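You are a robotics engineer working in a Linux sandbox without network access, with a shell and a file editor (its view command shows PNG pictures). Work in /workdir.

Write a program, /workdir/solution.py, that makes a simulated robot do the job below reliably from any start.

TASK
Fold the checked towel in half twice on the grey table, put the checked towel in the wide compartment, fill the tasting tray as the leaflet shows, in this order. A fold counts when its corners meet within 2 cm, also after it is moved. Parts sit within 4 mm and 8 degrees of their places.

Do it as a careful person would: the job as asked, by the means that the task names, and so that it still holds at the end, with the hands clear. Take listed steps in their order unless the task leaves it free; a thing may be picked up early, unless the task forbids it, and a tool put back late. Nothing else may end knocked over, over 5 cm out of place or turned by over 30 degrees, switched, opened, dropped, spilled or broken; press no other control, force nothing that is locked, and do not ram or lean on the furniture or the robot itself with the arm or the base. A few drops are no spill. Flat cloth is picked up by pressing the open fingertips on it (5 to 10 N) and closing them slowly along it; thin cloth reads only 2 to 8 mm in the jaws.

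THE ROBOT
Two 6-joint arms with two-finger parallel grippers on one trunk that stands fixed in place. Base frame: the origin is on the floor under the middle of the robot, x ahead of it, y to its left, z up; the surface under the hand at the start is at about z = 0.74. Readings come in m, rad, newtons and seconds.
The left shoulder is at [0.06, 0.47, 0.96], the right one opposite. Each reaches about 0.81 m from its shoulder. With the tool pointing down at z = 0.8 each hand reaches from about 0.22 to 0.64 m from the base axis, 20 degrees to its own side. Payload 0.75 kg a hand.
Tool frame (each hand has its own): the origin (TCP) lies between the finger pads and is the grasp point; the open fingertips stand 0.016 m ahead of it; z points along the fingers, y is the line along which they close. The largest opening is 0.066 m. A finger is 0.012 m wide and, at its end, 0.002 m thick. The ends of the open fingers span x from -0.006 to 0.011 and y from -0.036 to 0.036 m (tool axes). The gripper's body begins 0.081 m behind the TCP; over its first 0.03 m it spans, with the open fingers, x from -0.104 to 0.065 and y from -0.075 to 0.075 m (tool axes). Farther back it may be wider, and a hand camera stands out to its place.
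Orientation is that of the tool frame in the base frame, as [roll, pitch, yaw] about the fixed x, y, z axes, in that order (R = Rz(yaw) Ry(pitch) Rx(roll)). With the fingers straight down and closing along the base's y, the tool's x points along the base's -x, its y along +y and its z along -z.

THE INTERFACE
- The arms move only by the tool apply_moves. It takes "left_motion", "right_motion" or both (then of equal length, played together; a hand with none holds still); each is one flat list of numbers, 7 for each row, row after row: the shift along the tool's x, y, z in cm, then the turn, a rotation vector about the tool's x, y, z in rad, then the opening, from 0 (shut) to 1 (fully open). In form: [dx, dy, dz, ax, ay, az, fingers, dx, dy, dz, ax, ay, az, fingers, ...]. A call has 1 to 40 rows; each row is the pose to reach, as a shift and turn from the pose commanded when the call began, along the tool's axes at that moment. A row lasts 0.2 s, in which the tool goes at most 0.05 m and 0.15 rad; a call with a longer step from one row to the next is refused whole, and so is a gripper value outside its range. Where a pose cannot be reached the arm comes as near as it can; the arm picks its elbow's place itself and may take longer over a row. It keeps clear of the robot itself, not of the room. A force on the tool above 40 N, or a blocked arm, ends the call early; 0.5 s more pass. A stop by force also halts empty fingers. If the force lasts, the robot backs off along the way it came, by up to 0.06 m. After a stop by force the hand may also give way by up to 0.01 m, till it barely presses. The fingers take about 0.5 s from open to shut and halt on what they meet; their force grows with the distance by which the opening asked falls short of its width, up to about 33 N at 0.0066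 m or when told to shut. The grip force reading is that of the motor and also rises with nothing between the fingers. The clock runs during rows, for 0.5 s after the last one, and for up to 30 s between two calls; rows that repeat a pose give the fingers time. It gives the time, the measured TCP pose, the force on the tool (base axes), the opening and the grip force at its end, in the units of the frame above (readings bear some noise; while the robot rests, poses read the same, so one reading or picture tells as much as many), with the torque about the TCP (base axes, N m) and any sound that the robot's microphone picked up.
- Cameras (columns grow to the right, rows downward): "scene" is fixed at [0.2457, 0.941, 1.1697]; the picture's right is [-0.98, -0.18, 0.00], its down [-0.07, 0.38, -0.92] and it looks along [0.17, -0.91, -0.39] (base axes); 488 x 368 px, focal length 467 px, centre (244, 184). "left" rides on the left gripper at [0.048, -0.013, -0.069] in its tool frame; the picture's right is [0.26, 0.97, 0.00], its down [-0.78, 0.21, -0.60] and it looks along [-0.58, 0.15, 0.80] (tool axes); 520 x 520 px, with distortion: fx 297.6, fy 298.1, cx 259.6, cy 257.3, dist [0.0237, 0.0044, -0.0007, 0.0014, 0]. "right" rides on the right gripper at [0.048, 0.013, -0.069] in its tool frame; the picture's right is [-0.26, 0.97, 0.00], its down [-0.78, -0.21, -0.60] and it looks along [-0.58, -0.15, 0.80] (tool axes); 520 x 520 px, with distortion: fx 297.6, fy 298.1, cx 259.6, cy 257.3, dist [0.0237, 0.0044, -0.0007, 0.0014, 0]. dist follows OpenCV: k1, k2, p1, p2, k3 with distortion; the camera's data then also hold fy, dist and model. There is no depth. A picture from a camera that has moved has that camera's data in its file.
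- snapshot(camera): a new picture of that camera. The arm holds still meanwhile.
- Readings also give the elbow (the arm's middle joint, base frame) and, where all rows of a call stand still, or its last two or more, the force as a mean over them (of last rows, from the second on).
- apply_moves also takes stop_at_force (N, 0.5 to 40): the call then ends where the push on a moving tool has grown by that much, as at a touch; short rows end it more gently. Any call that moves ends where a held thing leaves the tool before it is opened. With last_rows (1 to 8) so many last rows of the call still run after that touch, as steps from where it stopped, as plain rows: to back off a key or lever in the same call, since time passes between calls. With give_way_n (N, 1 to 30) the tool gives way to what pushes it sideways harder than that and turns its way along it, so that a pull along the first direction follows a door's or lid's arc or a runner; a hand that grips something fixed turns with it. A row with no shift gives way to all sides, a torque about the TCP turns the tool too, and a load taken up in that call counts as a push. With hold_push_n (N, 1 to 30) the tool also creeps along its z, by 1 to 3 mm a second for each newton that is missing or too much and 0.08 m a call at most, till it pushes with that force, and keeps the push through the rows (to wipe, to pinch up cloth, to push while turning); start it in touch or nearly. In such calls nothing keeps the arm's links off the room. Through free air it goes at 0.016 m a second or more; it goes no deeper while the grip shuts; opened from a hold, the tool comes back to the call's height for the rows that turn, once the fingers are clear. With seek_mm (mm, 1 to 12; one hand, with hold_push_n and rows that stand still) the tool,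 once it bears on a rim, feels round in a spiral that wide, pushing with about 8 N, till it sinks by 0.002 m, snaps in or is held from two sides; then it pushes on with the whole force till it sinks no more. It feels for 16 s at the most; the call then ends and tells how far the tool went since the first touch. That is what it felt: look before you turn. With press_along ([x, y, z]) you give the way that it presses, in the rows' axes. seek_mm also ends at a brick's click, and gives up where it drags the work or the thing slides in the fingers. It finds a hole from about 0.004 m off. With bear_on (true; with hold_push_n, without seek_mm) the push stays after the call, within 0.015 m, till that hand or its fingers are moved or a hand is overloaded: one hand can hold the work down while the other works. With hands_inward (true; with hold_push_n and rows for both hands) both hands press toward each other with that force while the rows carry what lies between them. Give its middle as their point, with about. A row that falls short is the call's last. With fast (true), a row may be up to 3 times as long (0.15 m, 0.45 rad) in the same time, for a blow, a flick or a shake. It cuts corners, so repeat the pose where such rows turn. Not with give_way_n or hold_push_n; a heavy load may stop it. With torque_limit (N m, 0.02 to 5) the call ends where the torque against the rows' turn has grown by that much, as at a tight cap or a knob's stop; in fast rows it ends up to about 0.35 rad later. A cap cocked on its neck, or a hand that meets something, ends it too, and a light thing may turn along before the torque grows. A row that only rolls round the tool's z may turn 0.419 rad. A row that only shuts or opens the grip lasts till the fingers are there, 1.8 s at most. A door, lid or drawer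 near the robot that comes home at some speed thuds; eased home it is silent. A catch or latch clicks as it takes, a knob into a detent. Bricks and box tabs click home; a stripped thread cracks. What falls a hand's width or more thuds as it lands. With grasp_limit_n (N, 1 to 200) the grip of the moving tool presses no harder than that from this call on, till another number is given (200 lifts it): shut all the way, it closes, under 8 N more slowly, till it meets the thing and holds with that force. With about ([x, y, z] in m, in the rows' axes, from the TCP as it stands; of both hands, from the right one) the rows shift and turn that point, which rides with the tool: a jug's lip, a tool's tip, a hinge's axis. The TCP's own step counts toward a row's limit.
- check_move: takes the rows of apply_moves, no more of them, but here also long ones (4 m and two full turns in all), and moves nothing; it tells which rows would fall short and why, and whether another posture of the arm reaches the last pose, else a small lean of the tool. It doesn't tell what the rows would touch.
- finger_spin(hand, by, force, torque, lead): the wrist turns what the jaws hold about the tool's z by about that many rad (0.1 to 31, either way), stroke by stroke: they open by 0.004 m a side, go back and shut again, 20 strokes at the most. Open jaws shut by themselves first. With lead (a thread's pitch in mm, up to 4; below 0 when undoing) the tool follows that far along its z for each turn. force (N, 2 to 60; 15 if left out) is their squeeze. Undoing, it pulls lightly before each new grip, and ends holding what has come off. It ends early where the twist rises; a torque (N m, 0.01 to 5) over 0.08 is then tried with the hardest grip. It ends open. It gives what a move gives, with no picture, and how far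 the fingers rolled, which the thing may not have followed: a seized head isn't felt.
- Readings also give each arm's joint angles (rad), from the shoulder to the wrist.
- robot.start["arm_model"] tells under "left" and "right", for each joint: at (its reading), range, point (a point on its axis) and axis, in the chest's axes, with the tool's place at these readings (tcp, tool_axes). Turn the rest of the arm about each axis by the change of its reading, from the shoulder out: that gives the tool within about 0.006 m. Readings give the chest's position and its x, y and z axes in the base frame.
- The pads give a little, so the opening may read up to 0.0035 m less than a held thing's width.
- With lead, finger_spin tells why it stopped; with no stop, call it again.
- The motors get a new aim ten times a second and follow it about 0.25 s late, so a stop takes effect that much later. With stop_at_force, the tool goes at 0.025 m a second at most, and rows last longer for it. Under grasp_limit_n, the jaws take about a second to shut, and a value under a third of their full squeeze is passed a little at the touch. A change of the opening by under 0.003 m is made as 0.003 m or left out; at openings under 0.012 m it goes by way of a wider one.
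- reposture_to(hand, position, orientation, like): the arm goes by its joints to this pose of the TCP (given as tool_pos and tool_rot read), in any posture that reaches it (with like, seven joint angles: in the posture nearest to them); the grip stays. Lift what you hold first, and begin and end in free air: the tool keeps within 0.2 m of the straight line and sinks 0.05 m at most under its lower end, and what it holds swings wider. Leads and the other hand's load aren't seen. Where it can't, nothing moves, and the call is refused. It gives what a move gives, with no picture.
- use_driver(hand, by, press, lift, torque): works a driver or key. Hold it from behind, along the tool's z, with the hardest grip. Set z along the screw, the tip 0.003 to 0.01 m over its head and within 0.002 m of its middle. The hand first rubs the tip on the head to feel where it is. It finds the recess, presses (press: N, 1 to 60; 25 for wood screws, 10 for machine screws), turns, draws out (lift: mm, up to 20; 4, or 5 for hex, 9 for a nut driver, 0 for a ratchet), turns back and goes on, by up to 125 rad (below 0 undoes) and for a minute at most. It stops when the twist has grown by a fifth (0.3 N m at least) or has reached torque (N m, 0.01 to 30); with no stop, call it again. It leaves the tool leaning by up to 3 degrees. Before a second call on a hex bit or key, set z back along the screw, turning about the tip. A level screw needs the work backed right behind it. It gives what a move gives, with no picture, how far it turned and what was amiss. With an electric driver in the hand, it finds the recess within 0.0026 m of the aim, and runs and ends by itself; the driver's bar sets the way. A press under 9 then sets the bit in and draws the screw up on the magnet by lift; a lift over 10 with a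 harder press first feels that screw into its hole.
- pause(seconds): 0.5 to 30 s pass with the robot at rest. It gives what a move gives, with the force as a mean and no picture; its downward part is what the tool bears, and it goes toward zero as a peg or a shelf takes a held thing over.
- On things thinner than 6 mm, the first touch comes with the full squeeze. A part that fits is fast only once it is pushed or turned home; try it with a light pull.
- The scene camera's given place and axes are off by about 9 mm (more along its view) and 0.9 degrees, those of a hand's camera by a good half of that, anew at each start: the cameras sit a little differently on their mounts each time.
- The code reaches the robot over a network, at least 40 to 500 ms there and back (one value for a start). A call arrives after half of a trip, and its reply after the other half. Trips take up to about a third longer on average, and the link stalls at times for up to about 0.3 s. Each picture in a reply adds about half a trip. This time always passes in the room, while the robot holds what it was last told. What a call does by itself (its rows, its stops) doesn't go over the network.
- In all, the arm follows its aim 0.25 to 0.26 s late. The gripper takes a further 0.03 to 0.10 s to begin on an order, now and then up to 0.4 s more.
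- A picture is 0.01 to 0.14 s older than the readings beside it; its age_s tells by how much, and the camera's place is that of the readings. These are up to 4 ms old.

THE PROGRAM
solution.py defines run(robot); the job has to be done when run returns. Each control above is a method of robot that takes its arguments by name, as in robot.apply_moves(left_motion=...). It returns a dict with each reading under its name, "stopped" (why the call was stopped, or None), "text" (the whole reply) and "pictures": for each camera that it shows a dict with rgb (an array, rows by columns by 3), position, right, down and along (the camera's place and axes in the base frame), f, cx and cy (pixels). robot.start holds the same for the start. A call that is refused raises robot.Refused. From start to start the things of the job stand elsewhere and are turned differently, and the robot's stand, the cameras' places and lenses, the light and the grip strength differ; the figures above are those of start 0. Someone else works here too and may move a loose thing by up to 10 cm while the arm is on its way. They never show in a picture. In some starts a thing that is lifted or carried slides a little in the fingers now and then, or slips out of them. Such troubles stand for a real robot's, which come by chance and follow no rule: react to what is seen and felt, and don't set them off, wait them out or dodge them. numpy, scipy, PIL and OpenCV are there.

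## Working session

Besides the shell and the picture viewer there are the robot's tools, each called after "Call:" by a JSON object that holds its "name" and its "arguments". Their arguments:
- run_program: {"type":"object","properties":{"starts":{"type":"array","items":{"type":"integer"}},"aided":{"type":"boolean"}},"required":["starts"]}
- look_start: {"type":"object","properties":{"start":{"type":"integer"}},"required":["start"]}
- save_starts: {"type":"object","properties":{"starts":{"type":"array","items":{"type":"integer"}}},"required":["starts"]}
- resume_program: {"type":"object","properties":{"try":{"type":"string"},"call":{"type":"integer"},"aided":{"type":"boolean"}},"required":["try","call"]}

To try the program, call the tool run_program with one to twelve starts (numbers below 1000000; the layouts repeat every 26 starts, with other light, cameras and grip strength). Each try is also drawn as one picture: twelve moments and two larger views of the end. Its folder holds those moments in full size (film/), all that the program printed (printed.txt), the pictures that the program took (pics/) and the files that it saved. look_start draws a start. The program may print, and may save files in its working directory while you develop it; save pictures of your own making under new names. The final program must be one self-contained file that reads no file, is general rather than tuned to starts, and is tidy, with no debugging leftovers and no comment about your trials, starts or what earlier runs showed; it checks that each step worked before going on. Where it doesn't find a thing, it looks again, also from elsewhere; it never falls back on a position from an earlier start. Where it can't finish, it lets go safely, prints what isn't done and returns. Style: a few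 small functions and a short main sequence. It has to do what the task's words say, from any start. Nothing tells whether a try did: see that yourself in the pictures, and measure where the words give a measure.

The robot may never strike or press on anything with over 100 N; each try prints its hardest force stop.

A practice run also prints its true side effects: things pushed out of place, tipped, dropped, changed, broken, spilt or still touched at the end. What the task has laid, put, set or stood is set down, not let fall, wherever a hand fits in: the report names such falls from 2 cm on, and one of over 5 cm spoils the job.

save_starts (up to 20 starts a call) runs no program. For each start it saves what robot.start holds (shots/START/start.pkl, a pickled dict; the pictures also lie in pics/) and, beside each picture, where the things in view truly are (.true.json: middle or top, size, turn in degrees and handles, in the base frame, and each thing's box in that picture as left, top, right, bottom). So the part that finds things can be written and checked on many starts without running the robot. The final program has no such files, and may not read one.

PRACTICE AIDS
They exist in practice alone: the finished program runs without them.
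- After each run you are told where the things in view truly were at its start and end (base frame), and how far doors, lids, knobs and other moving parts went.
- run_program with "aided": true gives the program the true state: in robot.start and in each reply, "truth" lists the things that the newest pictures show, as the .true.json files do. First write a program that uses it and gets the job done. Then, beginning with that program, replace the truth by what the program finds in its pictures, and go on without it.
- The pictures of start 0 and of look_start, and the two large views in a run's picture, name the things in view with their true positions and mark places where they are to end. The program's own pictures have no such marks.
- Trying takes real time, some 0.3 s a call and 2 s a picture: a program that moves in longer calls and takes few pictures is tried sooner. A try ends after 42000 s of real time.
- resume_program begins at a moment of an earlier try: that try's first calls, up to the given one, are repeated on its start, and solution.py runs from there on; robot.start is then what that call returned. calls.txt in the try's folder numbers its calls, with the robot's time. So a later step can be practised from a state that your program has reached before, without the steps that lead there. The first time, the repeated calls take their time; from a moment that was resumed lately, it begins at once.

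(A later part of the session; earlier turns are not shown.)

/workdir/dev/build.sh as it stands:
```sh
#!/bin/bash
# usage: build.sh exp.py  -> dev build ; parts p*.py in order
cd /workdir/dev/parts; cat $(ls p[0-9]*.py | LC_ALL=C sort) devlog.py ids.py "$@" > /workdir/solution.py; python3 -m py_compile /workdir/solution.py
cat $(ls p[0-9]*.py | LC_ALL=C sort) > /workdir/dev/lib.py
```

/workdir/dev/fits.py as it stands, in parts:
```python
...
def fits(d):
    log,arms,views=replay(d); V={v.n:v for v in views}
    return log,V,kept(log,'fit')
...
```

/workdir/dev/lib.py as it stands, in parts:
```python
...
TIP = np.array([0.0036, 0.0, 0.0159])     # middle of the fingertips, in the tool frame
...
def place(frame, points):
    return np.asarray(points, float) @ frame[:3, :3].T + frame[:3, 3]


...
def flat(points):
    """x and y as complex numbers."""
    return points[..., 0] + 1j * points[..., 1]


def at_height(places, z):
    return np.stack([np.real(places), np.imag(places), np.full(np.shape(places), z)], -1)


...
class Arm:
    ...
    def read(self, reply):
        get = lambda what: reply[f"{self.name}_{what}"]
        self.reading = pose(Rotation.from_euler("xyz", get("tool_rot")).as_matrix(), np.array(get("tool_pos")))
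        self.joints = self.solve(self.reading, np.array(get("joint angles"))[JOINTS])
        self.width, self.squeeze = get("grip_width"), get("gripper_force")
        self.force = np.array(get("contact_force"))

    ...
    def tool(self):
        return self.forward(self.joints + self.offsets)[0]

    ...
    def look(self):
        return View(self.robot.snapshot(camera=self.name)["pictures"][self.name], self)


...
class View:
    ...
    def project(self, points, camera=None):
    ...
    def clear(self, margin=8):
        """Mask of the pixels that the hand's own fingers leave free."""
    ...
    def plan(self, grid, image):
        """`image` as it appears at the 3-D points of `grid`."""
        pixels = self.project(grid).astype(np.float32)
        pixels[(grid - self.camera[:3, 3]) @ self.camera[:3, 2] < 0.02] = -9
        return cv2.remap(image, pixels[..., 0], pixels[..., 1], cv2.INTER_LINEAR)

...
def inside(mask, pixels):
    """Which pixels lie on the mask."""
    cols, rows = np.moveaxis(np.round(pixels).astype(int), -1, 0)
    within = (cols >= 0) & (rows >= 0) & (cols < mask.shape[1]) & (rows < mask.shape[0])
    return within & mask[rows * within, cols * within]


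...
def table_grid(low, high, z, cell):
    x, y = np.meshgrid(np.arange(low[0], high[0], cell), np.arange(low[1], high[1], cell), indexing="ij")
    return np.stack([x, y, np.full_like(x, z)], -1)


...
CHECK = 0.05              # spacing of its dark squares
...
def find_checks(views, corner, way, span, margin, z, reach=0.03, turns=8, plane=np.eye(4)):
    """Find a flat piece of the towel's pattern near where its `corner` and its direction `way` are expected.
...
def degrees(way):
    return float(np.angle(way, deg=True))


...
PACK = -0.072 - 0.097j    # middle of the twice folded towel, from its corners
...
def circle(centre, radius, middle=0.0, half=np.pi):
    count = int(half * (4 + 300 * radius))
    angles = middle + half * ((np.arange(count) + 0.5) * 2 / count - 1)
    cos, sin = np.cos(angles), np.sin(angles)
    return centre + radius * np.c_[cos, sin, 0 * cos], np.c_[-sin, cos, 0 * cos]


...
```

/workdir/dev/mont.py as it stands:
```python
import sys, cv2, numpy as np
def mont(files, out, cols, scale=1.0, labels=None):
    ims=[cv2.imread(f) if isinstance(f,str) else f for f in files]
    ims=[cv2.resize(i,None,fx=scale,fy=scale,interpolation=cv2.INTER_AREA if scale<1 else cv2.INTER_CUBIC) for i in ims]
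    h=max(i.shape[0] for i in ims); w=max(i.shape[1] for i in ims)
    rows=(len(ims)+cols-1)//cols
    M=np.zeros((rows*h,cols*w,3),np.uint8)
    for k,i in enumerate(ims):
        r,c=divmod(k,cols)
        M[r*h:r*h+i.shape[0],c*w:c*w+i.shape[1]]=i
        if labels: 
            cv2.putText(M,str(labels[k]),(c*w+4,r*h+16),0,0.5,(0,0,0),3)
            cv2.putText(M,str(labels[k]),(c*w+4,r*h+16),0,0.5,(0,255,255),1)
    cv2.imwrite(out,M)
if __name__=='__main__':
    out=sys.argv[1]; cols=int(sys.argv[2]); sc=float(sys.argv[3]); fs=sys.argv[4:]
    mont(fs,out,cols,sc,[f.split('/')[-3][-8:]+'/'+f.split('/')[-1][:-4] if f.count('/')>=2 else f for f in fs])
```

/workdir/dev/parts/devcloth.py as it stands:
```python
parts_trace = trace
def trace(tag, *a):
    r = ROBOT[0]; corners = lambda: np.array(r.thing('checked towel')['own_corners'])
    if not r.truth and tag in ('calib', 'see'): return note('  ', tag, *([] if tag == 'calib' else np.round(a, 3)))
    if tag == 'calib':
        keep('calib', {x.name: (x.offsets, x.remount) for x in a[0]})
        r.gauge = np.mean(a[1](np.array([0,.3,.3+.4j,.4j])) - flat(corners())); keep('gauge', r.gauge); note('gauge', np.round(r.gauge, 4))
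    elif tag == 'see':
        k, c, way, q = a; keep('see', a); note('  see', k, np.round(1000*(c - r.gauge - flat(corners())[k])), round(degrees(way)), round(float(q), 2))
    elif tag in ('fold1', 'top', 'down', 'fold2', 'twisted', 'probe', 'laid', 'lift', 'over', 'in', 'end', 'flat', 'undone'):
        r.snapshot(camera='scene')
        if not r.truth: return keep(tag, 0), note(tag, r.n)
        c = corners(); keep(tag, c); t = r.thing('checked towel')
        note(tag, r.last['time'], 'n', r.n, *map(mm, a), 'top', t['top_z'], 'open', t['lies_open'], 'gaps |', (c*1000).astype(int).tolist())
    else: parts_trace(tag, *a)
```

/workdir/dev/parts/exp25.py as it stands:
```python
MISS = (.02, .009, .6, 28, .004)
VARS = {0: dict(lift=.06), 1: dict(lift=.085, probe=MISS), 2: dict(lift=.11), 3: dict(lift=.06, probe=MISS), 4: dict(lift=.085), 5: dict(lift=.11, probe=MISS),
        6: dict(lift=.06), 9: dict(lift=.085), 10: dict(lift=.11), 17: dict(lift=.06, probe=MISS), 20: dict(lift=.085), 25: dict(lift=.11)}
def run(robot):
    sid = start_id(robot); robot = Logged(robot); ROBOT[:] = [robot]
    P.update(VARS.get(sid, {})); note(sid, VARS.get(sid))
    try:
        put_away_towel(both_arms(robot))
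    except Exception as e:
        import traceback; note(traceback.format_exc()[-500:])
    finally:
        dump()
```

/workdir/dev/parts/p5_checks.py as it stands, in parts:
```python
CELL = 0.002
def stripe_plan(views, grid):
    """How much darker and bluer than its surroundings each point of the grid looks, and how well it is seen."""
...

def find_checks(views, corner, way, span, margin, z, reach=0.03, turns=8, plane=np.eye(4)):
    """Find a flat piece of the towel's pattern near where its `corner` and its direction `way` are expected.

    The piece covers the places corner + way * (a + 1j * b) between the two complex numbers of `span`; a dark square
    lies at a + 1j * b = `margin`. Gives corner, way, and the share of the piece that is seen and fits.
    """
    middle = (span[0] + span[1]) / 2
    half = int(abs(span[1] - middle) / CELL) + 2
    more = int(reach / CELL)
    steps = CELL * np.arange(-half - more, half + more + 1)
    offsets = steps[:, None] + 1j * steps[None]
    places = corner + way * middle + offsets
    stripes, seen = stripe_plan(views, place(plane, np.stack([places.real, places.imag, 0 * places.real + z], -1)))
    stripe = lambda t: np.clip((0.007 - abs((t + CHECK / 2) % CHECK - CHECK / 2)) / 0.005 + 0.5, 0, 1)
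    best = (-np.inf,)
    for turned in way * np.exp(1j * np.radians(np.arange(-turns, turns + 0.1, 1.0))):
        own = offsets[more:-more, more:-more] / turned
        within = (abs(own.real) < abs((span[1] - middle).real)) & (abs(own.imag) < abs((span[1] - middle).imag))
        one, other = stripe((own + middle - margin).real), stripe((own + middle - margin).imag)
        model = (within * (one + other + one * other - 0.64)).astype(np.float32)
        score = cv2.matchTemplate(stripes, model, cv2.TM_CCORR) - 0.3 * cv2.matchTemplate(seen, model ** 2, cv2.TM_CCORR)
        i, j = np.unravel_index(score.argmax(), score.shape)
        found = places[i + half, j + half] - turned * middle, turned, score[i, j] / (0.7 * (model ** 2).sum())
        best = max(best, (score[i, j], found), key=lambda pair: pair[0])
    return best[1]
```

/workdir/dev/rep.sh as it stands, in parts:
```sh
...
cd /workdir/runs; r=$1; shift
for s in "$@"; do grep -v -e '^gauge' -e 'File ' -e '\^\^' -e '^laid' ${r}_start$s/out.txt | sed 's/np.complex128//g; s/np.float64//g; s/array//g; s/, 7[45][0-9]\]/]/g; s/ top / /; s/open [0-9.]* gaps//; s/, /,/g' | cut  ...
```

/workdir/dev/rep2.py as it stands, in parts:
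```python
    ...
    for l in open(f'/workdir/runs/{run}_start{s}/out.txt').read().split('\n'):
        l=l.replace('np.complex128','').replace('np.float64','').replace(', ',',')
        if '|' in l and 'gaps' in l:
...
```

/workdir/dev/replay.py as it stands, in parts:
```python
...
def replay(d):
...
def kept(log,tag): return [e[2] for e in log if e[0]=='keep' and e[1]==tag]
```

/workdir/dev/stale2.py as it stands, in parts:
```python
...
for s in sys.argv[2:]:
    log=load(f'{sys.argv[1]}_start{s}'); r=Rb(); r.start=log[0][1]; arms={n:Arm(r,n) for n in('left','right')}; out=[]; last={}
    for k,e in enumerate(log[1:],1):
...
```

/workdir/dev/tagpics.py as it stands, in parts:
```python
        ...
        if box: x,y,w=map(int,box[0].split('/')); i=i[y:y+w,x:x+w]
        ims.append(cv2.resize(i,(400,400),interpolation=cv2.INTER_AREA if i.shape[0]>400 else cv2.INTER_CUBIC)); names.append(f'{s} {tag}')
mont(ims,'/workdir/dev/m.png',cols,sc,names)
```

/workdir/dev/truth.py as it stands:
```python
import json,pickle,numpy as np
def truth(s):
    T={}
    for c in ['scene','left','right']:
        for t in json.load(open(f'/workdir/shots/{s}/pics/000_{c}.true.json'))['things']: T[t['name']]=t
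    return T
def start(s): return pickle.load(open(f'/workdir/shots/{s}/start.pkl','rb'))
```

View /workdir/dev/m.png

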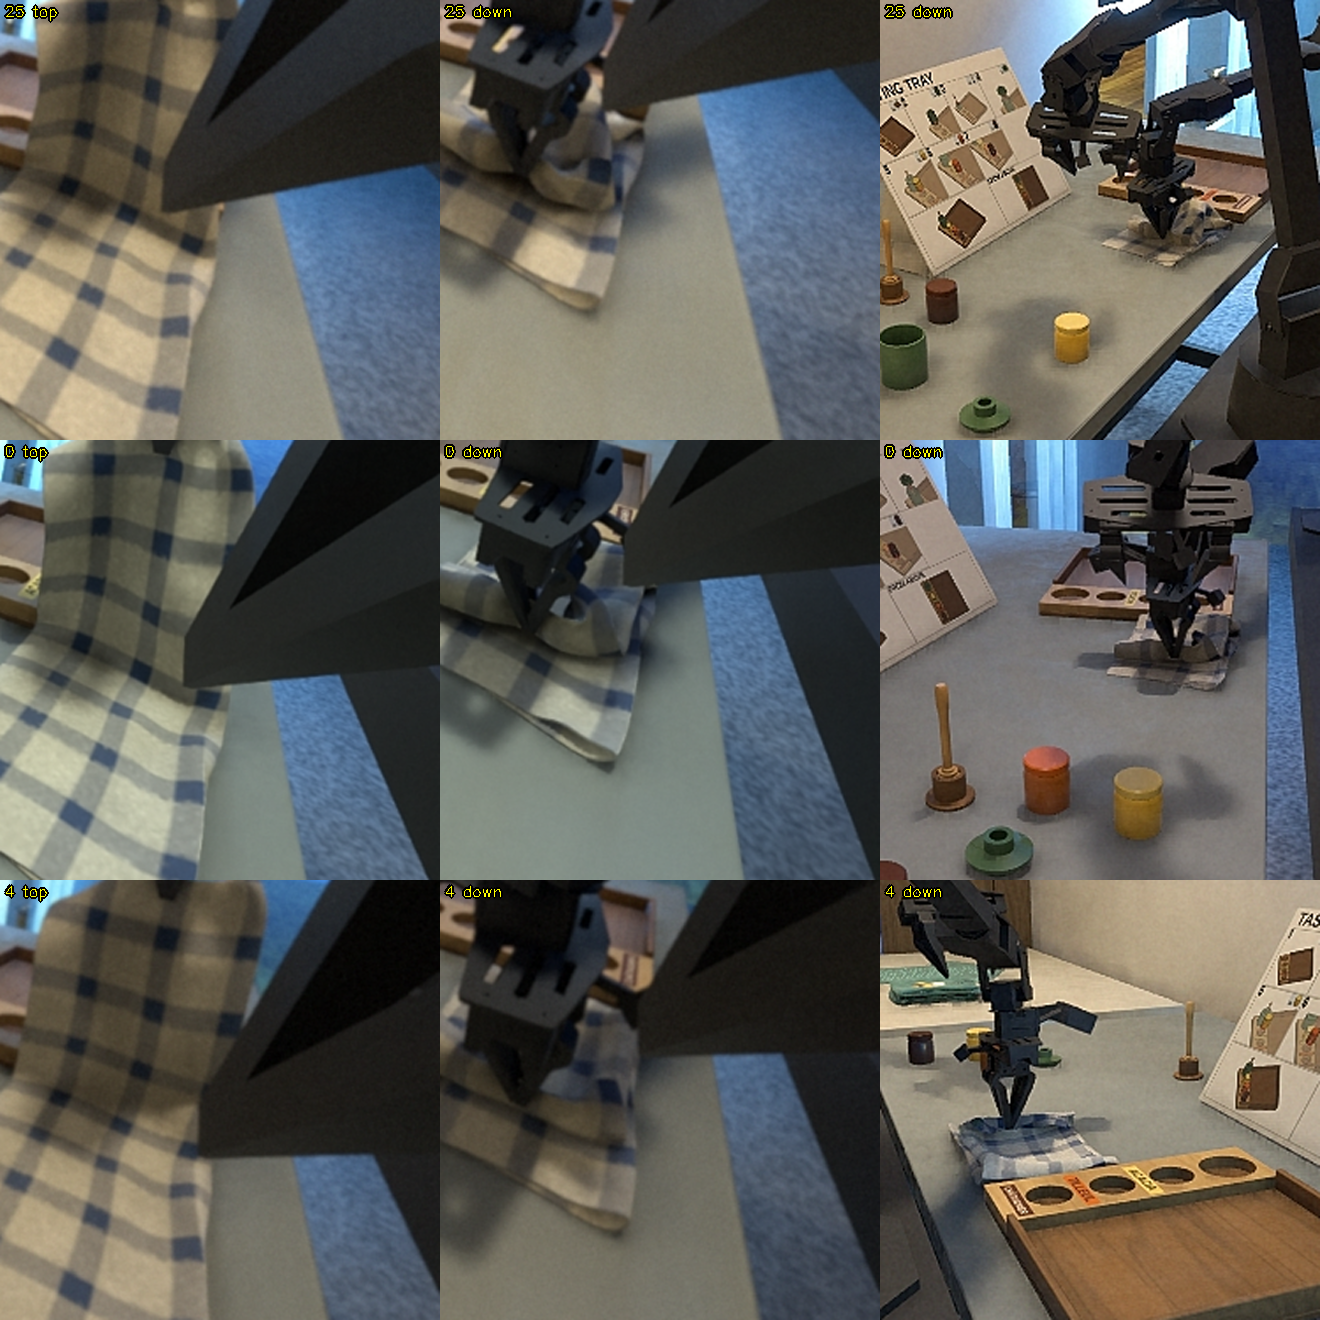

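```bash
cd /workdir/dev; python3 rep2.py 024 0 1 2 4 7 8 10 11 12 16 3 9 | grep -v "^   \(lift\|end\|laid\|A\|B\|C\|D\)" | cut -c1-330
```

```text
0 ('a',(0.003,15,0.011),'AB'); pinch [([3,-1,3],12,-0.1),([0,0,3],11,-0.4)] -> [(0.0023,[4,-1,3],12),(0.0023,[2,1,3],10)]; fold1 R 8,7 L 2,7; pinch [([0,0,1],9,0.8)] -> [(0.0039,[2,0,4],9)]; top c2 422,-4; v 50 1.4; 
   shed [19] c0 -10,-15 c1 0,-3 c3 -2,-7 @422,-4 dz6; see pack (-3-8j) -6 0.88; 
   fold2 [16] c0 -11,-9 c1 0,-2 c3 -2,-7 @427,32 dz8; see pack (-4-7j) -4 0.8; see pack (6+0j) 83 0.91; pinch [([1,0,2],8,0.7)] -> [(0.0074,[4,5,6],10)]; 
1 ('b',(0.004,15,0.011),'BC'); pinch [([3,-2,3],10,0.0),([0,1,3],10,-0.7)] -> [(0.0041,[6,-3,3],10),(0.0023,[3,1,3],8)]; fold1 R 11,7 L 4,8; pinch [([2,0,2],8,0.4)] -> [(0.0052,[4,0,4],7)]; top c2 422,16; v 36 1.7; 
   shed [14] c0 -4,-10 c1 9,-8 c3 -4,-7 @420,21 dz6; see pack (-3-8j) -2 0.98; 
   fold2 [12] c0 -1,-9 c1 10,-6 c3 -2,-8 @410,66 dz5; see pack (-4-8j) 8 0.73; see pack (11+1j) 87 0.83; pinch [([0,-2,2],8,1.0)] -> [(0.0032,[1,-2,5],11)]; 
2 ('c',(0.0035,25,0.011),'CD'); pinch [([2,-1,0],10,0.1),([1,0,1],11,-0.2)] -> [(0.0021,[1,-2,0],9),(0.0027,[4,0,1],10)]; fold1 R -14,4 L 5,2; pinch [([2,0,0],7,1.1)] -> [(0.005,[4,1,2],4)]; top c2 415,14; v 38 1.0; 
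   shed [51] c0 16,-47 c1 3,-19 c3 -6,-1 @415,15 dz1; see pack (7+46j) -12 0.8; 
   fold2 [51] c0 16,-47 c1 3,-19 c3 -6,-1 @415,15 dz1; see pack (7+46j) -12 0.79; see pack (-45-1j) 90 0.7; pinch [([-1,-1,0],8,0.9)] -> [(0.007,[1,9,3],6)]; 
4 ('d',(0.0035,15,0.014),'DA'); pinch [([3,-1,4],10,0.1),([4,2,1],8,-0.2)] -> [(0.002,[5,-1,4],10),(0.002,[4,4,1],9)]; fold1 R 6,8 L -2,7; pinch [([2,2,2],7,0.4)] -> [(0.0078,[8,1,4],9)]; top c2 429,-23; v 16 1.2; 
   shed [60] c0 10,-59 c1 6,-33 c3 1,-7 @429,-22 dz14; see pack (-14+48j) -7 0.8; 
   fold2 [53] c0 18,-9 c1 5,42 c3 0,-7 @429,-19 dz7; see pack (-23-1j) -5 0.86; see pack (3-17j) 87 0.53; pinch [([1,1,0],7,0.5)] -> [(0.0077,[7,-4,3],9)]; 
7 ('a',(0.004,25,0.008),'AC'); pinch [([-1,-1,-1],8,0.5),([4,5,0],11,-0.0)] -> [(0.0024,[-1,-1,-1],4),(0.0021,[5,8,0],8)]; fold1 R 8,7 L 2,10; pinch [([0,0,0],9,0.4)] -> [(0.0054,[0,-2,1],8)]; top c2 424,13; v 38 1.5; 
   shed [15] c0 -2,-15 c1 5,-12 c3 -3,-8 @422,16 dz5; see pack (-4-5j) 0 0.96; 
   fold2 [14] c0 -2,-14 c1 5,-12 c3 -3,-8 @422,16 dz5; see pack (-4-4j) 0 0.95; see pack (8-0j) 87 1.07; pinch [([-1,1,-1],7,0.6)] -> [(0.0096,[2,-7,2],15)]; 
8 ('b',(0.003,25,0.008),'BD'); pinch [([1,-1,2],11,0.2),([1,-1,1],10,-0.4)] -> [(0.0046,[3,-1,2],10),(0.0024,[2,-1,1],11)]; fold1 R 11,16 L -11,14; pinch [([3,1,-1],9,0.7)] -> [(0.0046,[8,-2,1],7)]; top c2 416,16; v 38 1.0; 
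   shed [18] c0 -4,-8 c1 7,-8 c3 10,-15 @416,17 dz5; see pack (-3-5j) 1 0.98; 
   fold2 [19] c0 -4,-2 c1 7,-7 c3 10,-14 @416,16 dz4; see pack (-3-6j) 1 1.03; see pack (7-0j) 88 0.97; pinch [([-2,-1,0],8,0.7)] -> [(0.003,[2,-6,2],8)]; 
10 ('c',(0.0035,15,0.008),'CA'); pinch [([1,0,3],10,0.5),([1,-2,3],12,-0.3)] -> [(0.0021,[3,0,2],9),(0.0024,[4,-2,3],9)]; fold1 R 1,56 L 6,2; pinch [([2,1,1],7,0.6)] -> [(0.0033,[7,-3,3],6)]; top c2 414,6; v 20 0.6; 
   shed [89] c0 12,-28 c1 -42,-78 c3 -6,-1 @414,45 dz35; see pack (-7-15j) -2 0.66; 
   fold2 [103] c0 15,10 c1 -42,-76 c3 -6,-1 @415,119 dz3; see pack (-7-118j) -12 0.06; see pack (-89-172j) 105 0.04; pinch [([1,0,2],8,0.4)] -> [(0.0,[5,0,2],5)]; carry 0.035 None [0.0]; 
11 ('d',(0.004,25,0.014),'DB'); pinch [([2,0,1],10,0.2),([4,2,2],10,-0.2)] -> [(0.0022,[3,0,1],11),(0.0022,[6,2,2],10)]; fold1 R 5,8 L -1,7; pinch [([2,1,0],8,0.8)] -> [(0.0051,[7,-1,2],9)]; top c2 432,15; v 36 1.6; 
   shed [10] c0 -5,-8 c1 0,-4 c3 2,-7 @432,15 dz5; see pack (-3-3j) 1 1.0; 
   fold2 [10] c0 -6,-2 c1 0,-4 c3 1,-7 @433,19 dz6; see pack (-1-7j) 1 1.04; see pack (8-1j) 88 1.05; pinch [([0,0,1],8,0.7)] -> [(0.008,[4,-6,3],11)]; 
12 ('a',(0.0035,25,0.014),'AD'); pinch [([1,1,3],11,0.6),([3,4,1],10,-0.1)] -> [(0.0025,[4,-1,3],10),(0.0021,[4,6,0],9)]; fold1 R 7,6 L 2,6; pinch [([0,-1,0],7,0.9)] -> [(0.0044,[4,-4,2],8)]; top c2 418,9; v 38 1.7; 
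   shed [21] c0 2,-17 c1 10,-18 c3 -2,-6 @418,9 dz5; see pack (-6-3j) -1 0.94; 
   fold2 [19] c0 2,-9 c1 9,-17 c3 -2,-5 @418,9 dz5; see pack (-6-5j) -1 0.92; see pack (6-3j) 89 0.98; pinch [([2,0,0],5,1.1)] -> [(0.0085,[8,-3,2],11)]; 
16 ('b',(0.0035,15,0.011),'BA'); pinch [([1,-1,3],12,-0.1),([2,0,1],11,-0.2)] -> [(0.0021,[2,-1,3],10),(0.0024,[2,1,1],10)]; fold1 R 5,7 L 6,7; pinch [([0,-1,0],9,0.7)] -> [(0.0045,[2,-4,2],11)]; top c2 414,16; v 38 0.9; 
   shed [21] c0 8,-17 c1 12,-17 c3 -5,-6 @410,24 dz6; see pack (-0-8j) -2 0.98; 
   fold2 [23] c0 8,-12 c1 13,-17 c3 -6,-5 @410,24 dz6; see pack (-2-6j) -1 0.99; see pack (8-2j) 87 1.12; pinch [([3,2,0],7,0.2)] -> [(0.0081,[6,-8,2],16)]; 
3 ('c',(0.003,15,0.014),'CB'); pinch [([1,0,0],10,0.9),([1,0,2],10,-0.2)] -> [(0.002,[3,-2,0],0),(0.0022,[2,1,2],0)]; fold1 R 27,16 L 6,21; pinch [([0,0,1],9,0.7)] -> [(0.0047,[2,-6,2],10)]; top c2 476,19; v 34 1.7; 
   shed [25] c0 -19,2 c1 6,2 c3 -7,-18 @472,24 dz4; see pack (1-6j) 1 0.84; 
   fold2 [25] c0 -19,4 c1 5,2 c3 -8,-18 @474,43 dz4; see pack (-1-7j) 1 0.89; see pack (5-5j) 91 0.76; pinch [([-1,-1,1],10,0.5)] -> [(0.0,[-1,5,1],7)]; carry 0.035 None [0.0]; 
9 ('d',(0.004,15,0.008),'DC'); pinch [([4,-1,1],10,-0.0),([2,4,2],11,-0.3)] -> [(0.002,[6,-2,2],0),(0.002,[5,6,2],1)]; fold1 R 7,8 L 0,6; pinch [([2,3,1],8,0.1)] -> [(0.0044,[4,-1,3],7)]; top c2 456,14; v 38 0.8; 
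   shed [36] c0 -24,-27 c1 -6,-4 c3 0,-7 @459,14 dz5; see pack (-12+27j) 4 0.68; 
   fold2 [34] c0 -17,-29 c1 -6,-3 c3 -1,-6 @463,40 dz5; see pack (-18-0j) 5 0.68; see pack (-8-13j) 85 0.53; pinch [([1,1,0],8,0.6)] -> [(0.0037,[6,-2,3],7)]; 
```

```bash
cd /workdir/runs; for s in 0 25 2 9 3 1 4 5 6 10 17 20; do echo -n "$s: "; awk '/^fold1/{f=1} /^top/{f=0} f' 025_start$s/out.txt | sed 's/np.complex128//; s/np.float64//; s/top 0.* gaps//; s/, /,/g' | tr '\n' ' ' | cut -c12-300; grep hang 025_start$s/out.txt | cut -c1-40; done
```

```text
0: n 29  | [[409,-178,741],[418,-172,743],[410,231,742],[410,225,741]]   see 1 (-4-0j) -4 1.44    pressed 36 [3.0,2.6,0.8]    pinch 37 [0.4,1.3,2.2] [0.0046] 
   hang 40 [82.5, 45.0] -2.0 1.288770675
25: n 31  | [[517,-177,741],[527,-170,743],[533,233,742],[530,226,741]]   see 1 (4+3j) -3 1.42    pressed 38 [0.9,0.2,-0.2]    pinch 39 [5.2,-3.3,1.9] [0.0038] 
   hang 42 [84.5, 45.0] -2.0 0.857391417
2: n 28  | [[417,-174,741],[423,-168,743],[417,234,742],[413,229,741]]   see 1 (-2+3j) -2 1.44    pressed 35 [1.7,0.3,0.3]    pinch 36 [4.0,1.2,2.8] [0.0019] 
   hang 39 [80.7, 37.7] 4.0 0.9138125777
9: n 29  | [[458,-179,741],[477,-170,742],[477,233,742],[472,223,741]]   see 1 (1+1j) -2 1.44    pressed 36 [1.1,2.4,0.5]    pinch 37 [2.2,0.1,2.1] [0.0061] 
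   hang 40 [79.4, 41.0] 5.0 1.5448780059
3: n 29  | [[464,-176,741],[476,-170,743],[470,233,743],[464,227,741]]   see 1 (-3+3j) -2 1.46    pressed 36 [0.2,0.8,1.5]    pinch 37 [1.9,1.0,3.8] [0.0041] 
   hang 40 [88.5, 39.0] -2.0 1.061889171
1: n 31  | [[409,-178,741],[419,-171,743],[417,232,742],[412,223,741]]   see 1 (-1+2j) -2 1.45    pressed 38 [2.9,0.9,2.0]    pinch 39 [6.7,-1.9,3.4] [0.0067] 
   hang 42 [82.5, 33.0] -2.0 1.658191800
4: n 31  | [[415,-177,741],[420,-171,743],[415,231,743],[412,226,741]]   see 1 (-3+2j) -3 1.42    pressed 39 [-0.3,0.7,0.1]    pinch 40 [2.6,-3.0,1.9] [0.0048] 
   hang 43 [87.3, 30.5] -1.0 0.989268839
5: n 29  | [[467,-211,741],[476,-206,743],[475,197,743],[469,192,741]]   see 1 (-0+1j) -2 1.44    pressed 36 [1.3,1.5,1.3]    pinch 38 [0.7,-5.0,4.0] [0.0043] 
   hang 41 [85.3, 32.5] -1.0 1.624378681
6: n 31  | [[517,-176,741],[524,-168,743],[524,234,742],[525,227,741]]   see 1 (2+0j) -2 1.43    pressed 38 [1.1,-0.3,0.6]    pinch 39 [7.5,-2.7,1.9] [0.0045] 
   hang 42 [83.3, 32.5] -1.0 1.693269014
10: n 29  | [[413,-175,741],[428,-168,742],[426,235,743],[420,227,741]]   see 1 (2+1j) -2 1.39    pressed 36 [0.6,0.4,0.6]    pinch 37 [4.4,-2.5,2.1] [0.0042] 
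   hang 40 [85.3, 30.5] -1.0 1.533603549
17: n 31  | [[467,-217,741],[475,-211,743],[480,192,742],[477,185,741]]   see 1 (2+1j) -2 1.49    pressed 38 [-0.3,-0.0,1.1]    pinch 39 [2.2,-5.9,2.5] [0.0042] 
   hang 42 [85.3, 32.5] -1.0 1.411530017
20: n 28  | [[418,-177,741],[426,-171,743],[430,231,742],[427,224,741]]   see 1 (3-1j) -2 1.22    pressed 35 [2.2,1.1,1.2]    pinch 36 [5.3,-2.5,3.1] [0.0045] 
   hang 39 [83.3, 32.5] -1.0 1.609058856
```

```bash
cd /workdir/dev; cat > pk0.py <<'E'
import sys,time; from replay import *
S=[0,1,2,3,4,5,6,9,10,17,20,25]
for s in S:
    log,arms,views=replay(f'025_start{s}'); g=kept(log,'gauge')[0]
    last=None; line=f'{s}: '
    for i,e in enumerate(log[1:],1):
        if e[0]=='snapshot' and e[1]['camera']=='right': last=e[3]
        if e[0]=='keep' and e[1]=='see' and e[2][0]==0:
            v=[v for v in views if v.n==last][0]
            tag=next((f[1] for f in log[i+1:] if f[0]=='keep' and f[1] in('fold2','twisted','laid','end')),'?')
            c=flat(np.array(v.truth['checked towel']['own_corners']))+g
            way=1 if tag=='fold2' else 1j
            guess=flat(v.tool[:3,3])+.02-way*PACK
            t=time.time(); k,w,q=find_checks([v],guess,way,(0,-.145-.18j),-.007-.007j,.759 if tag=='end' else .751,.07,18)
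            line+=f'{tag} {np.round(1000*(k-c[0]))} {round(degrees(w))} {q:.2f}; '
    print(line, '%.2fs'%(time.time()-t))
E
python3 pk0.py; python3 - <<'E'
import sys; sys.path.insert(0,'/workdir/dev')
from truth import *; import numpy as np
for s in range(26):
    T=truth(s); 
    if 'tasting tray' not in T: continue
    tr=T['tasting tray']['centre']; o=[]
    for n,t in T.items():
        if any(k in n for k in('jar','pot','stand')):
            x,y=t['centre'][:2]
            if x<tr[0]+.25 and y<.33: o.append((round(x-tr[0],3),round(y-max(0,tr[1]+.391),3)))
    print(s,np.round(tr[:2],3),o)
E
```

```text
0: fold2 (-5-4j) -5 0.70; twisted (8+0j) 87 0.85; end -0j 88 1.12;  0.17s
1: fold2 (-1-7j) -3 0.83; twisted (7-1j) 86 0.79; laid (6-3j) 84 0.94; end (-2-6j) 72 1.00;  0.16s
2: fold2 (121+159j) -1 0.65; twisted (-138+141j) 79 0.55; end (-154+17j) 72 0.54;  0.14s
3: fold2 (-3-53j) -7 0.77; twisted (54-1j) 85 0.81; laid (3+1j) 87 0.82; ? (47-46j) 83 0.30;  0.13s
4: fold2 (-1-5j) -1 0.82; twisted (8+3j) 87 0.92; end (-6-3j) 88 0.94;  0.13s
5: fold2 (-2-7j) -3 0.85; twisted (9-1j) 89 0.77; laid (7-3j) 91 1.06; end (1-3j) 93 0.89;  0.14s
6: fold2 (2-7j) 3 0.81; twisted (7-2j) 83 0.95; end (6-1j) 88 1.25;  0.13s
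9: fold2 (-1-7j) -2 0.77; twisted (8-1j) 89 0.79; end (9-2j) 84 1.20;  0.14s
10: fold2 (-0-6j) 0 0.87; twisted (8+1j) 89 0.91; end (7-0j) 87 1.20;  0.17s
17: fold2 (-3-5j) 0 0.79; twisted (9-3j) 88 0.81; laid (6-3j) 87 0.97; end (9+46j) 89 0.80;  0.17s
20: fold2 (-0-5j) 1 0.73; twisted (8-2j) 86 0.66; end (10-1j) 89 1.19;  0.13s
25: fold2 (3+2j) -2 0.43; ? (-20-19j) 72 0.27;  0.16s
0 [ 0.41  -0.355] [(-0.085, 0.278), (0.005, 0.256), (0.099, 0.266)]
1 [ 0.41  -0.355] [(0.042, 0.262), (-0.126, 0.246)]
2 [ 0.41  -0.355] [(-0.045, 0.268), (0.073, 0.271)]
3 [ 0.46  -0.355] [(0.076, 0.233)]
4 [ 0.41  -0.355] [(0.077, 0.274), (-0.013, 0.268)]
5 [ 0.46  -0.405] [(-0.002, 0.286), (-0.135, 0.239)]
6 [ 0.51  -0.355] [(0.027, 0.271), (-0.058, 0.263)]
7 [ 0.41  -0.355] []
8 [ 0.41  -0.355] [(0.093, 0.287)]
9 [ 0.46  -0.355] [(-0.003, 0.269)]
10 [ 0.41  -0.355] [(-0.11, 0.259)]
11 [ 0.41  -0.355] [(0.041, 0.254), (0.179, 0.271)]
12 [ 0.41  -0.355] [(-0.073, 0.282), (0.245, 0.132)]
14 [ 0.46  -0.355] [(0.049, 0.257), (-0.064, 0.258)]
15 [ 0.41  -0.355] [(0.087, 0.256), (-0.08, 0.289)]
16 [ 0.41  -0.355] [(-0.075, 0.257), (0.055, 0.284)]
17 [ 0.46  -0.405] [(0.067, 0.272), (-0.052, 0.313), (-0.126, 0.268), (0.229, 0.263)]
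18 [ 0.41  -0.355] [(0.013, 0.24), (0.094, 0.258), (0.199, 0.267)]
20 [ 0.41  -0.355] [(-0.012, 0.246)]
21 [ 0.46  -0.355] [(-0.066, 0.262), (0.206, 0.119)]
22 [ 0.41  -0.355] [(0.036, 0.268), (-0.13, 0.254), (0.136, 0.243)]
23 [ 0.41  -0.355] [(-0.015, 0.27), (0.102, 0.243), (-0.125, 0.263), (0.228, 0.272)]
24 [ 0.41  -0.355] [(-0.024, 0.262)]
25 [ 0.51  -0.355] [(-0.113, 0.283), (0.093, 0.285)]
```

```bash
cd /workdir/dev; python3 - <<'E'
import re
p='parts/p5_checks.py'; s=open(p).read()
old=s[s.index('def find_checks'):]
new='''def find_checks(views, corner, way, span, margin, z, reach=0.03, turns=8, plane=np.eye(4), bare=0.04):
    """Find a flat piece of the towel's pattern near where its `corner` and its direction `way` are expected.

    The piece covers the places corner + way * (a + 1j * b) between the two complex numbers of `span`; a dark square
    lies at a + 1j * b = `margin`, and for `bare` beyond the corner's two hems the pattern must not go on.
    Gives corner, way, and the share of the piece that is seen and fits.
    """
    middle, size = (span[0] + span[1]) / 2, span[0] - span[1]
    half, more = int((abs(size) / 2 + bare) / CELL) + 2, int(reach / CELL)
    steps = CELL * np.arange(-half - more, half + more + 1)
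    offsets = steps[:, None] + 1j * steps[None]
    places = corner + way * middle + offsets
    stripes, seen = stripe_plan(views, place(plane, at_height(places, z)))
    stripe = lambda t: np.clip((0.007 - abs((t + CHECK / 2) % CHECK - CHECK / 2)) / 0.005 + 0.5, 0, 1)
    best = (-np.inf,)
    for turned in way * np.exp(1j * np.radians(np.arange(-turns, turns + 0.1, 1.0))):
        own = offsets[more:-more, more:-more] / turned + middle
        out = [part(own - span[0]) * np.sign(part(size)) for part in (np.real, np.imag)]
        within, near = ((np.maximum(*out) < by) & (-out[0] < abs(size.real)) & (-out[1] < abs(size.imag)) for by in (0, bare))
        one, other = stripe((own - margin).real), stripe((own - margin).imag)
        model = (one + other + one * other - 0.64).astype(np.float32)
        score = (cv2.matchTemplate(stripes, model * within - model * (near & ~within), cv2.TM_CCORR)
                 - 0.3 * cv2.matchTemplate(seen, within * model ** 2, cv2.TM_CCORR))
        i, j = np.unravel_index(score.argmax(), score.shape)
        found = places[i + half, j + half] - turned * middle, turned, score[i, j] / (0.7 * (within * model ** 2).sum())
        best = max(best, (score[i, j], found), key=lambda pair: pair[0])
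    return best[1]
'''
open(p,'w').write(s.replace(old,new))
E
./build.sh devcloth.py exp25.py; python3 pk0.py
```

```text
0: fold2 (-1-5j) -6 0.68; twisted (8+2j) 87 0.86; end (2+1j) 87 1.10;  0.25s
1: fold2 (-1-7j) -3 0.79; twisted (7-1j) 86 0.76; laid (6-3j) 84 0.90; end -4j 72 0.91;  0.28s
2: fold2 (119+210j) 0 0.59; twisted (-144+135j) 82 0.54; end (-154+17j) 72 0.51;  0.27s
3: fold2 (-3-53j) -7 0.74; twisted (54-1j) 85 0.77; laid (3+3j) 87 0.80; ? (51-44j) 80 0.37;  0.21s
4: fold2 (2-7j) -3 0.71; twisted (8+5j) 87 0.89; end (-3-1j) 87 0.89;  0.31s
5: fold2 (-2-7j) -3 0.77; twisted (8-2j) 90 0.74; laid (7-3j) 91 0.96; end (1-3j) 93 0.79;  0.19s
6: fold2 -5j 4 0.76; twisted (7-0j) 83 0.89; end (8+1j) 87 1.22;  0.24s
9: fold2 (1-8j) -3 0.72; twisted (9+1j) 88 0.72; end (11-1j) 83 1.18;  0.23s
10: fold2 (-0-6j) 0 0.81; twisted (9+2j) 88 0.87; end (7-0j) 87 1.17;  0.21s
17: fold2 (-3-5j) 0 0.74; twisted (9-1j) 88 0.78; laid (6-1j) 87 0.89; end (9+46j) 89 0.80;  0.19s
20: fold2 (-0-5j) 1 0.66; twisted (8-2j) 86 0.62; end (10-1j) 89 1.16;  0.21s
25: fold2 (3+2j) -2 0.43; ? (-66-3j) 72 0.24;  0.21s
```

```bash
cd /workdir/dev; cat > pk1.py <<'E'
import sys,time; from replay import *
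from mont import mont
ims=[];names=[]
for s,tags in ((3,('fold2','twisted')),(17,('end',)),(1,('fold2',))):
    log,arms,views=replay(f'025_start{s}'); g=kept(log,'gauge')[0]
    for i,e in enumerate(log[1:],1):
        if e[0]=='snapshot' and e[1]['camera']=='right': last=e[3]
        if e[0]=='keep' and e[1]=='see' and e[2][0]==0:
            v=[v for v in views if v.n==last][0]
            tag=next((f[1] for f in log[i+1:] if f[0]=='keep' and f[1] in('fold2','twisted','laid','end')),'?')
            if tag not in tags: continue
            c=flat(np.array(v.truth['checked towel']['own_corners']))+g
            m=flat(v.tool[:3,3])+.02; grid=table_grid((m.real-.2,m.imag-.2),(m.real+.2,m.imag+.2),.751,.002)
            st,seen=stripe_plan([v],grid); a=v.plan(grid,v.rgb)[...,::-1].copy(); b=np.dstack([np.clip(128+50*st,0,255)*seen]*3).astype(np.uint8)
            for im in(a,b):
                im=cv2.resize(im,None,fx=2,fy=2)
                for k,p in enumerate(c): cv2.circle(im,(int((p.imag-m.imag+.2)*1000),int((p.real-m.real+.2)*1000)),3,(0,0,255) if k==0 else (0,255,0),-1)
                ims.append(im[::-1,::-1].copy()); names.append(f'{s} {tag}')
mont(ims,'m.png',4,.85,names)
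E
python3 pk1.py
```

```text
(no output)
```

View /workdir/dev/m.png

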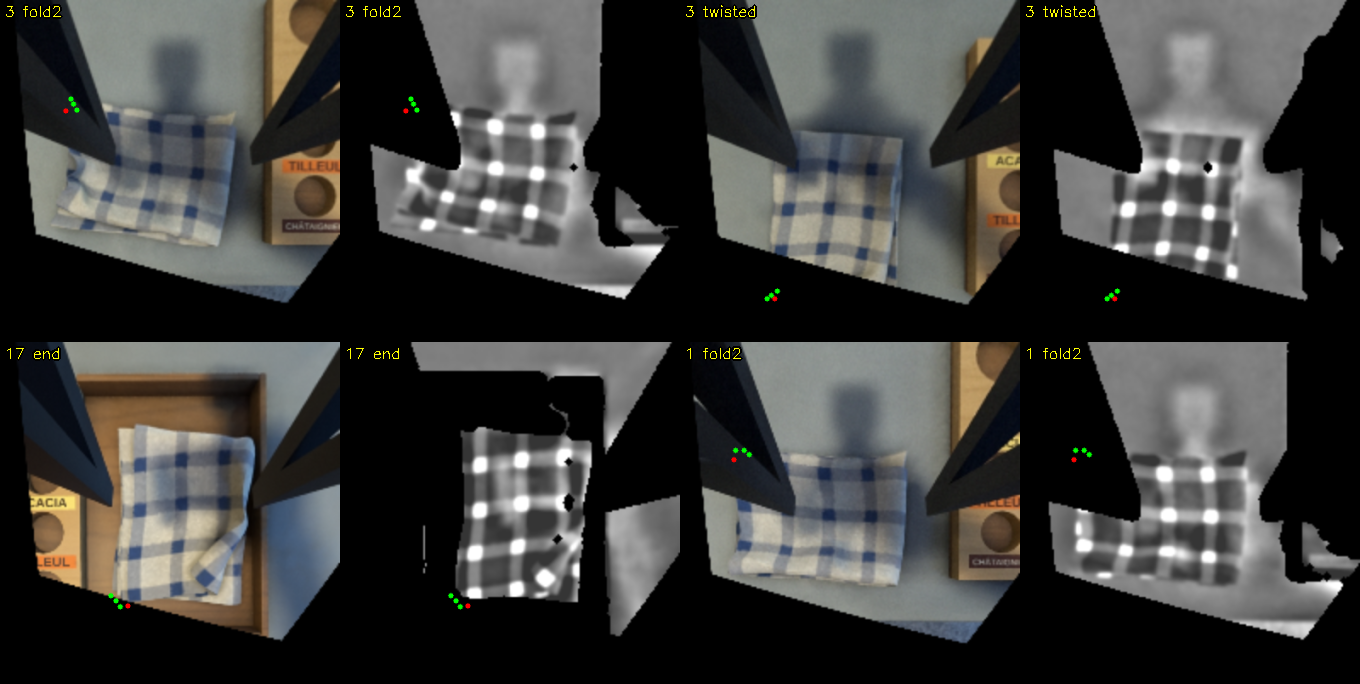

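```bash
cd /workdir/dev; python3 - <<'E'
p='parts/p5_checks.py'; s=open(p).read()
new='''

CELL = 0.002


def stripe_plan(views, grid):
    """How much darker and bluer than its surroundings each point of the grid looks, and whether it is seen."""
    total, weight = np.zeros((2, *grid.shape[:2]), np.float32)
    for view in views:
        logs = view.plan(grid, view.logs)
        seen = view.plan(grid, view.clear().astype(np.float32)) > 0.99
        if seen.sum() < 100:
            continue
        black = ndimage.binary_dilation(logs.max(2) < np.percentile(logs.max(2)[seen], 70) - 0.85, iterations=2)
        wooden = logs[..., 0] - logs[..., 2] > np.percentile((logs[..., 0] - logs[..., 2])[seen], 40) + 0.35
        used = (seen & ~black & ~ndimage.binary_dilation(wooden, iterations=2)).astype(np.float32)
        blur = lambda image, by: cv2.GaussianBlur(image * used, (0, 0), by) / (cv2.GaussianBlur(used, (0, 0), by) + 1e-4)
        tone = logs[..., 2] - 1.5 * logs[..., 0]
        total += used * np.clip((blur(tone, 1) - blur(tone, 9)) / 0.15, -1.5, 3)
        weight += seen & ~black
    return total / np.maximum(weight, 1), np.minimum(weight, 1)


def plain(stripes, seen):
    """Where the plan shows no pattern."""
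    return seen * (cv2.blur(abs(stripes), (13, 13)) < 0.4 * cv2.blur(seen, (13, 13)))


def find_checks(views, corner, way, span, margin, z, reach=0.03, turns=8, plane=np.eye(4)):
    """Find a flat piece of the towel's pattern near where its `corner` and its direction `way` are expected.

    The piece covers the places corner + way * (a + 1j * b) between the two complex numbers of `span`; a dark square
    lies at a + 1j * b = `margin`. Gives corner, way, and the share of the piece that is seen and fits.
    """
    middle = (span[0] + span[1]) / 2
    half, more = int(abs(span[1] - middle) / CELL) + 2, int(reach / CELL)
    steps = CELL * np.arange(-half - more, half + more + 1)
    offsets = steps[:, None] + 1j * steps[None]
    places = corner + way * middle + offsets
    stripes, seen = stripe_plan(views, place(plane, at_height(places, z)))
    stripe = lambda t: np.clip((0.007 - abs((t + CHECK / 2) % CHECK - CHECK / 2)) / 0.005 + 0.5, 0, 1)
    best = (-np.inf,)
    for turned in way * np.exp(1j * np.radians(np.arange(-turns, turns + 0.1, 1.0))):
        own = offsets[more:-more, more:-more] / turned
        within = (abs(own.real) < abs((span[1] - middle).real)) & (abs(own.imag) < abs((span[1] - middle).imag))
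        one, other = stripe((own + middle - margin).real), stripe((own + middle - margin).imag)
        model = (within * (one + other + one * other - 0.64)).astype(np.float32)
        score = (cv2.matchTemplate(stripes, model, cv2.TM_CCORR)
                 - cv2.matchTemplate(0.3 * seen + plain(stripes, seen), model ** 2, cv2.TM_CCORR))
        i, j = np.unravel_index(score.argmax(), score.shape)
        found = places[i + half, j + half] - turned * middle, turned, score[i, j] / (0.7 * (model ** 2).sum())
        best = max(best, (score[i, j], found), key=lambda pair: pair[0])
    return best[1]
'''
open(p,'w').write(new)
E
./build.sh devcloth.py exp25.py; python3 pk0.py
```

```text
0: fold2 (-3-4j) -5 0.66; twisted (6+0j) 87 0.83; end -0j 88 1.09;  0.14s
1: fold2 (-1-7j) -3 0.81; twisted (7-1j) 86 0.78; laid (6-3j) 84 0.93; end (-2-4j) 72 0.95;  0.14s
2: fold2 (119+159j) -1 0.50; twisted (-143+136j) 81 0.43; end (-152+17j) 72 0.34;  0.18s
3: fold2 (-3-53j) -7 0.73; twisted (4+3j) 85 0.77; laid (3+1j) 87 0.82; ? (-52+16j) 72 0.10;  0.18s
4: fold2 (-1-5j) -1 0.80; twisted (8+3j) 87 0.90; end (-3-1j) 87 0.88;  0.16s
5: fold2 (-2-7j) -3 0.84; twisted (9-1j) 89 0.76; laid (7-3j) 91 1.05; end (3-3j) 93 0.64;  0.18s
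6: fold2 (2-7j) 3 0.80; twisted (6-1j) 84 0.94; end (6-1j) 88 1.21;  0.17s
9: fold2 (-1-7j) -2 0.74; twisted (8-1j) 89 0.78; end (11-1j) 83 1.18;  0.14s
10: fold2 (-0-6j) 0 0.84; twisted (9+2j) 88 0.90; end (7-0j) 87 1.18;  0.13s
17: fold2 (-3-5j) 0 0.78; twisted (9-3j) 88 0.81; laid (6-3j) 87 0.96; end (10-3j) 90 0.73;  0.14s
20: fold2 (-0-5j) 1 0.71; twisted (8-2j) 86 0.63; end (10-1j) 89 1.17;  0.14s
25: fold2 (3+2j) -2 0.35; ? (-20-19j) 72 0.23;  0.14s
```

```bash
cd /workdir/dev; cat > tb0.py <<'E'
import sys,time; from replay import *
from mont import mont
ims=[];names=[]
for s in map(int,sys.argv[2:]):
    log,arms,views=replay(f'{sys.argv[1]}_start{s}')
    for i,e in enumerate(log[1:],1):
        if e[0]=='snapshot' and e[1]['camera']=='right': last=e[3]
        if e[0]=='keep' and e[1] in('probe','lift'):
            v=[v for v in views if v.n==last][0]
            m=flat(place(v.tool,TIP)); grid=table_grid((m.real-.13,m.imag-.08),(m.real+.09,m.imag+.08),.744,.001)
            a=v.plan(grid,v.rgb)[...,::-1].copy(); a=cv2.resize(a,None,fx=2,fy=2)
            ims.append(a[::-1,::-1].copy()); names.append(f'{s} {e[1]} {v.width:.4f}')
mont(ims,'m.png',7,.65,names)
E
python3 tb0.py 025 0 1 3 4 5 6 9 10 17 20
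```

```text
(no output)
```

View /workdir/dev/m.png

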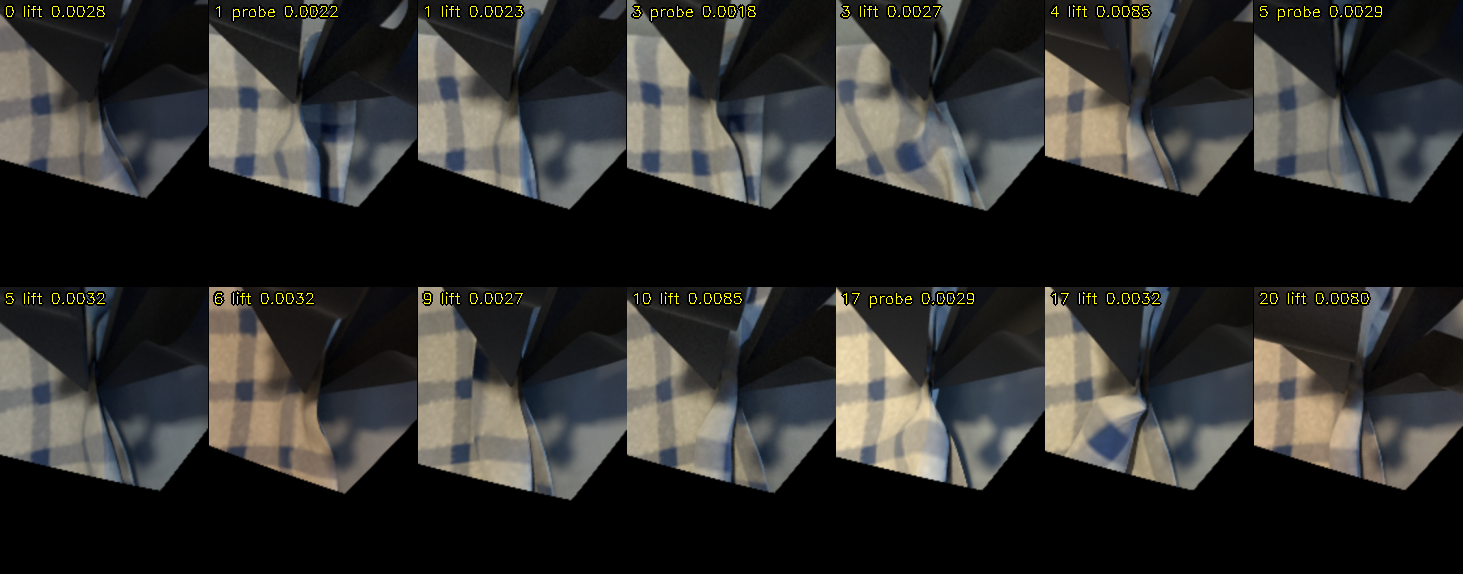

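```bash
cd /workdir/dev; cat > tb1.py <<'E'
import sys,time; from replay import *
for s in map(int,sys.argv[2:]):
    log,arms,views=replay(f'{sys.argv[1]}_start{s}')
    for i,e in enumerate(log[1:],1):
        if e[0]=='snapshot' and e[1]['camera']=='right': last=e[3]
        if e[0]=='keep' and e[1] in('probe','lift'):
            v=[v for v in views if v.n==last][0]
            m=flat(place(v.tool,TIP)); way=-flat(v.tool[:3,1]); way=way/abs(way)*np.sign(way.imag)
            o=[]
            for a,b in ((.016,.04),(.02,.04)):
                grid=at_height(m+way*flat(table_grid((-b,.022),(-a,.045),0,.001)),.744)
                seen=inside(v.clear(3),v.project(grid)); L=v.plan(grid,v.logs)[...,0]
                d=cv2.GaussianBlur(L,(0,0),1); g=np.abs(np.diff(d,axis=0))
                o+=[seen.mean(),np.percentile(g,90),np.abs(np.diff(d,axis=0).mean(1)).max()]
            print(s,e[1],v.width,np.round(o,3))
E
python3 tb1.py 025 0 1 3 4 5 6 9 10 17 20
```

```text
0 lift 0.0028 [1.    0.101 0.089 1.    0.096 0.089]
1 probe 0.0022 [1.    0.108 0.151 1.    0.122 0.151]
1 lift 0.0023 [1.    0.068 0.07  1.    0.068 0.07 ]
3 probe 0.0018 [1.    0.095 0.136 1.    0.101 0.136]
3 lift 0.0027 [1.    0.116 0.088 1.    0.116 0.085]
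4 lift 0.0085 [1.    0.085 0.074 1.    0.078 0.074]
5 probe 0.0029 [1.    0.067 0.101 1.    0.055 0.046]
5 lift 0.0032 [1.    0.08  0.074 1.    0.071 0.074]
6 lift 0.0032 [1.    0.081 0.093 1.    0.073 0.074]
9 lift 0.0027 [1.    0.073 0.078 1.    0.068 0.073]
10 lift 0.0085 [1.    0.084 0.094 1.    0.078 0.094]
17 probe 0.0029 [1.    0.094 0.12  1.    0.064 0.052]
17 lift 0.0032 [1.    0.086 0.085 1.    0.08  0.085]
20 lift 0.008 [1.    0.085 0.079 1.    0.076 0.079]
```

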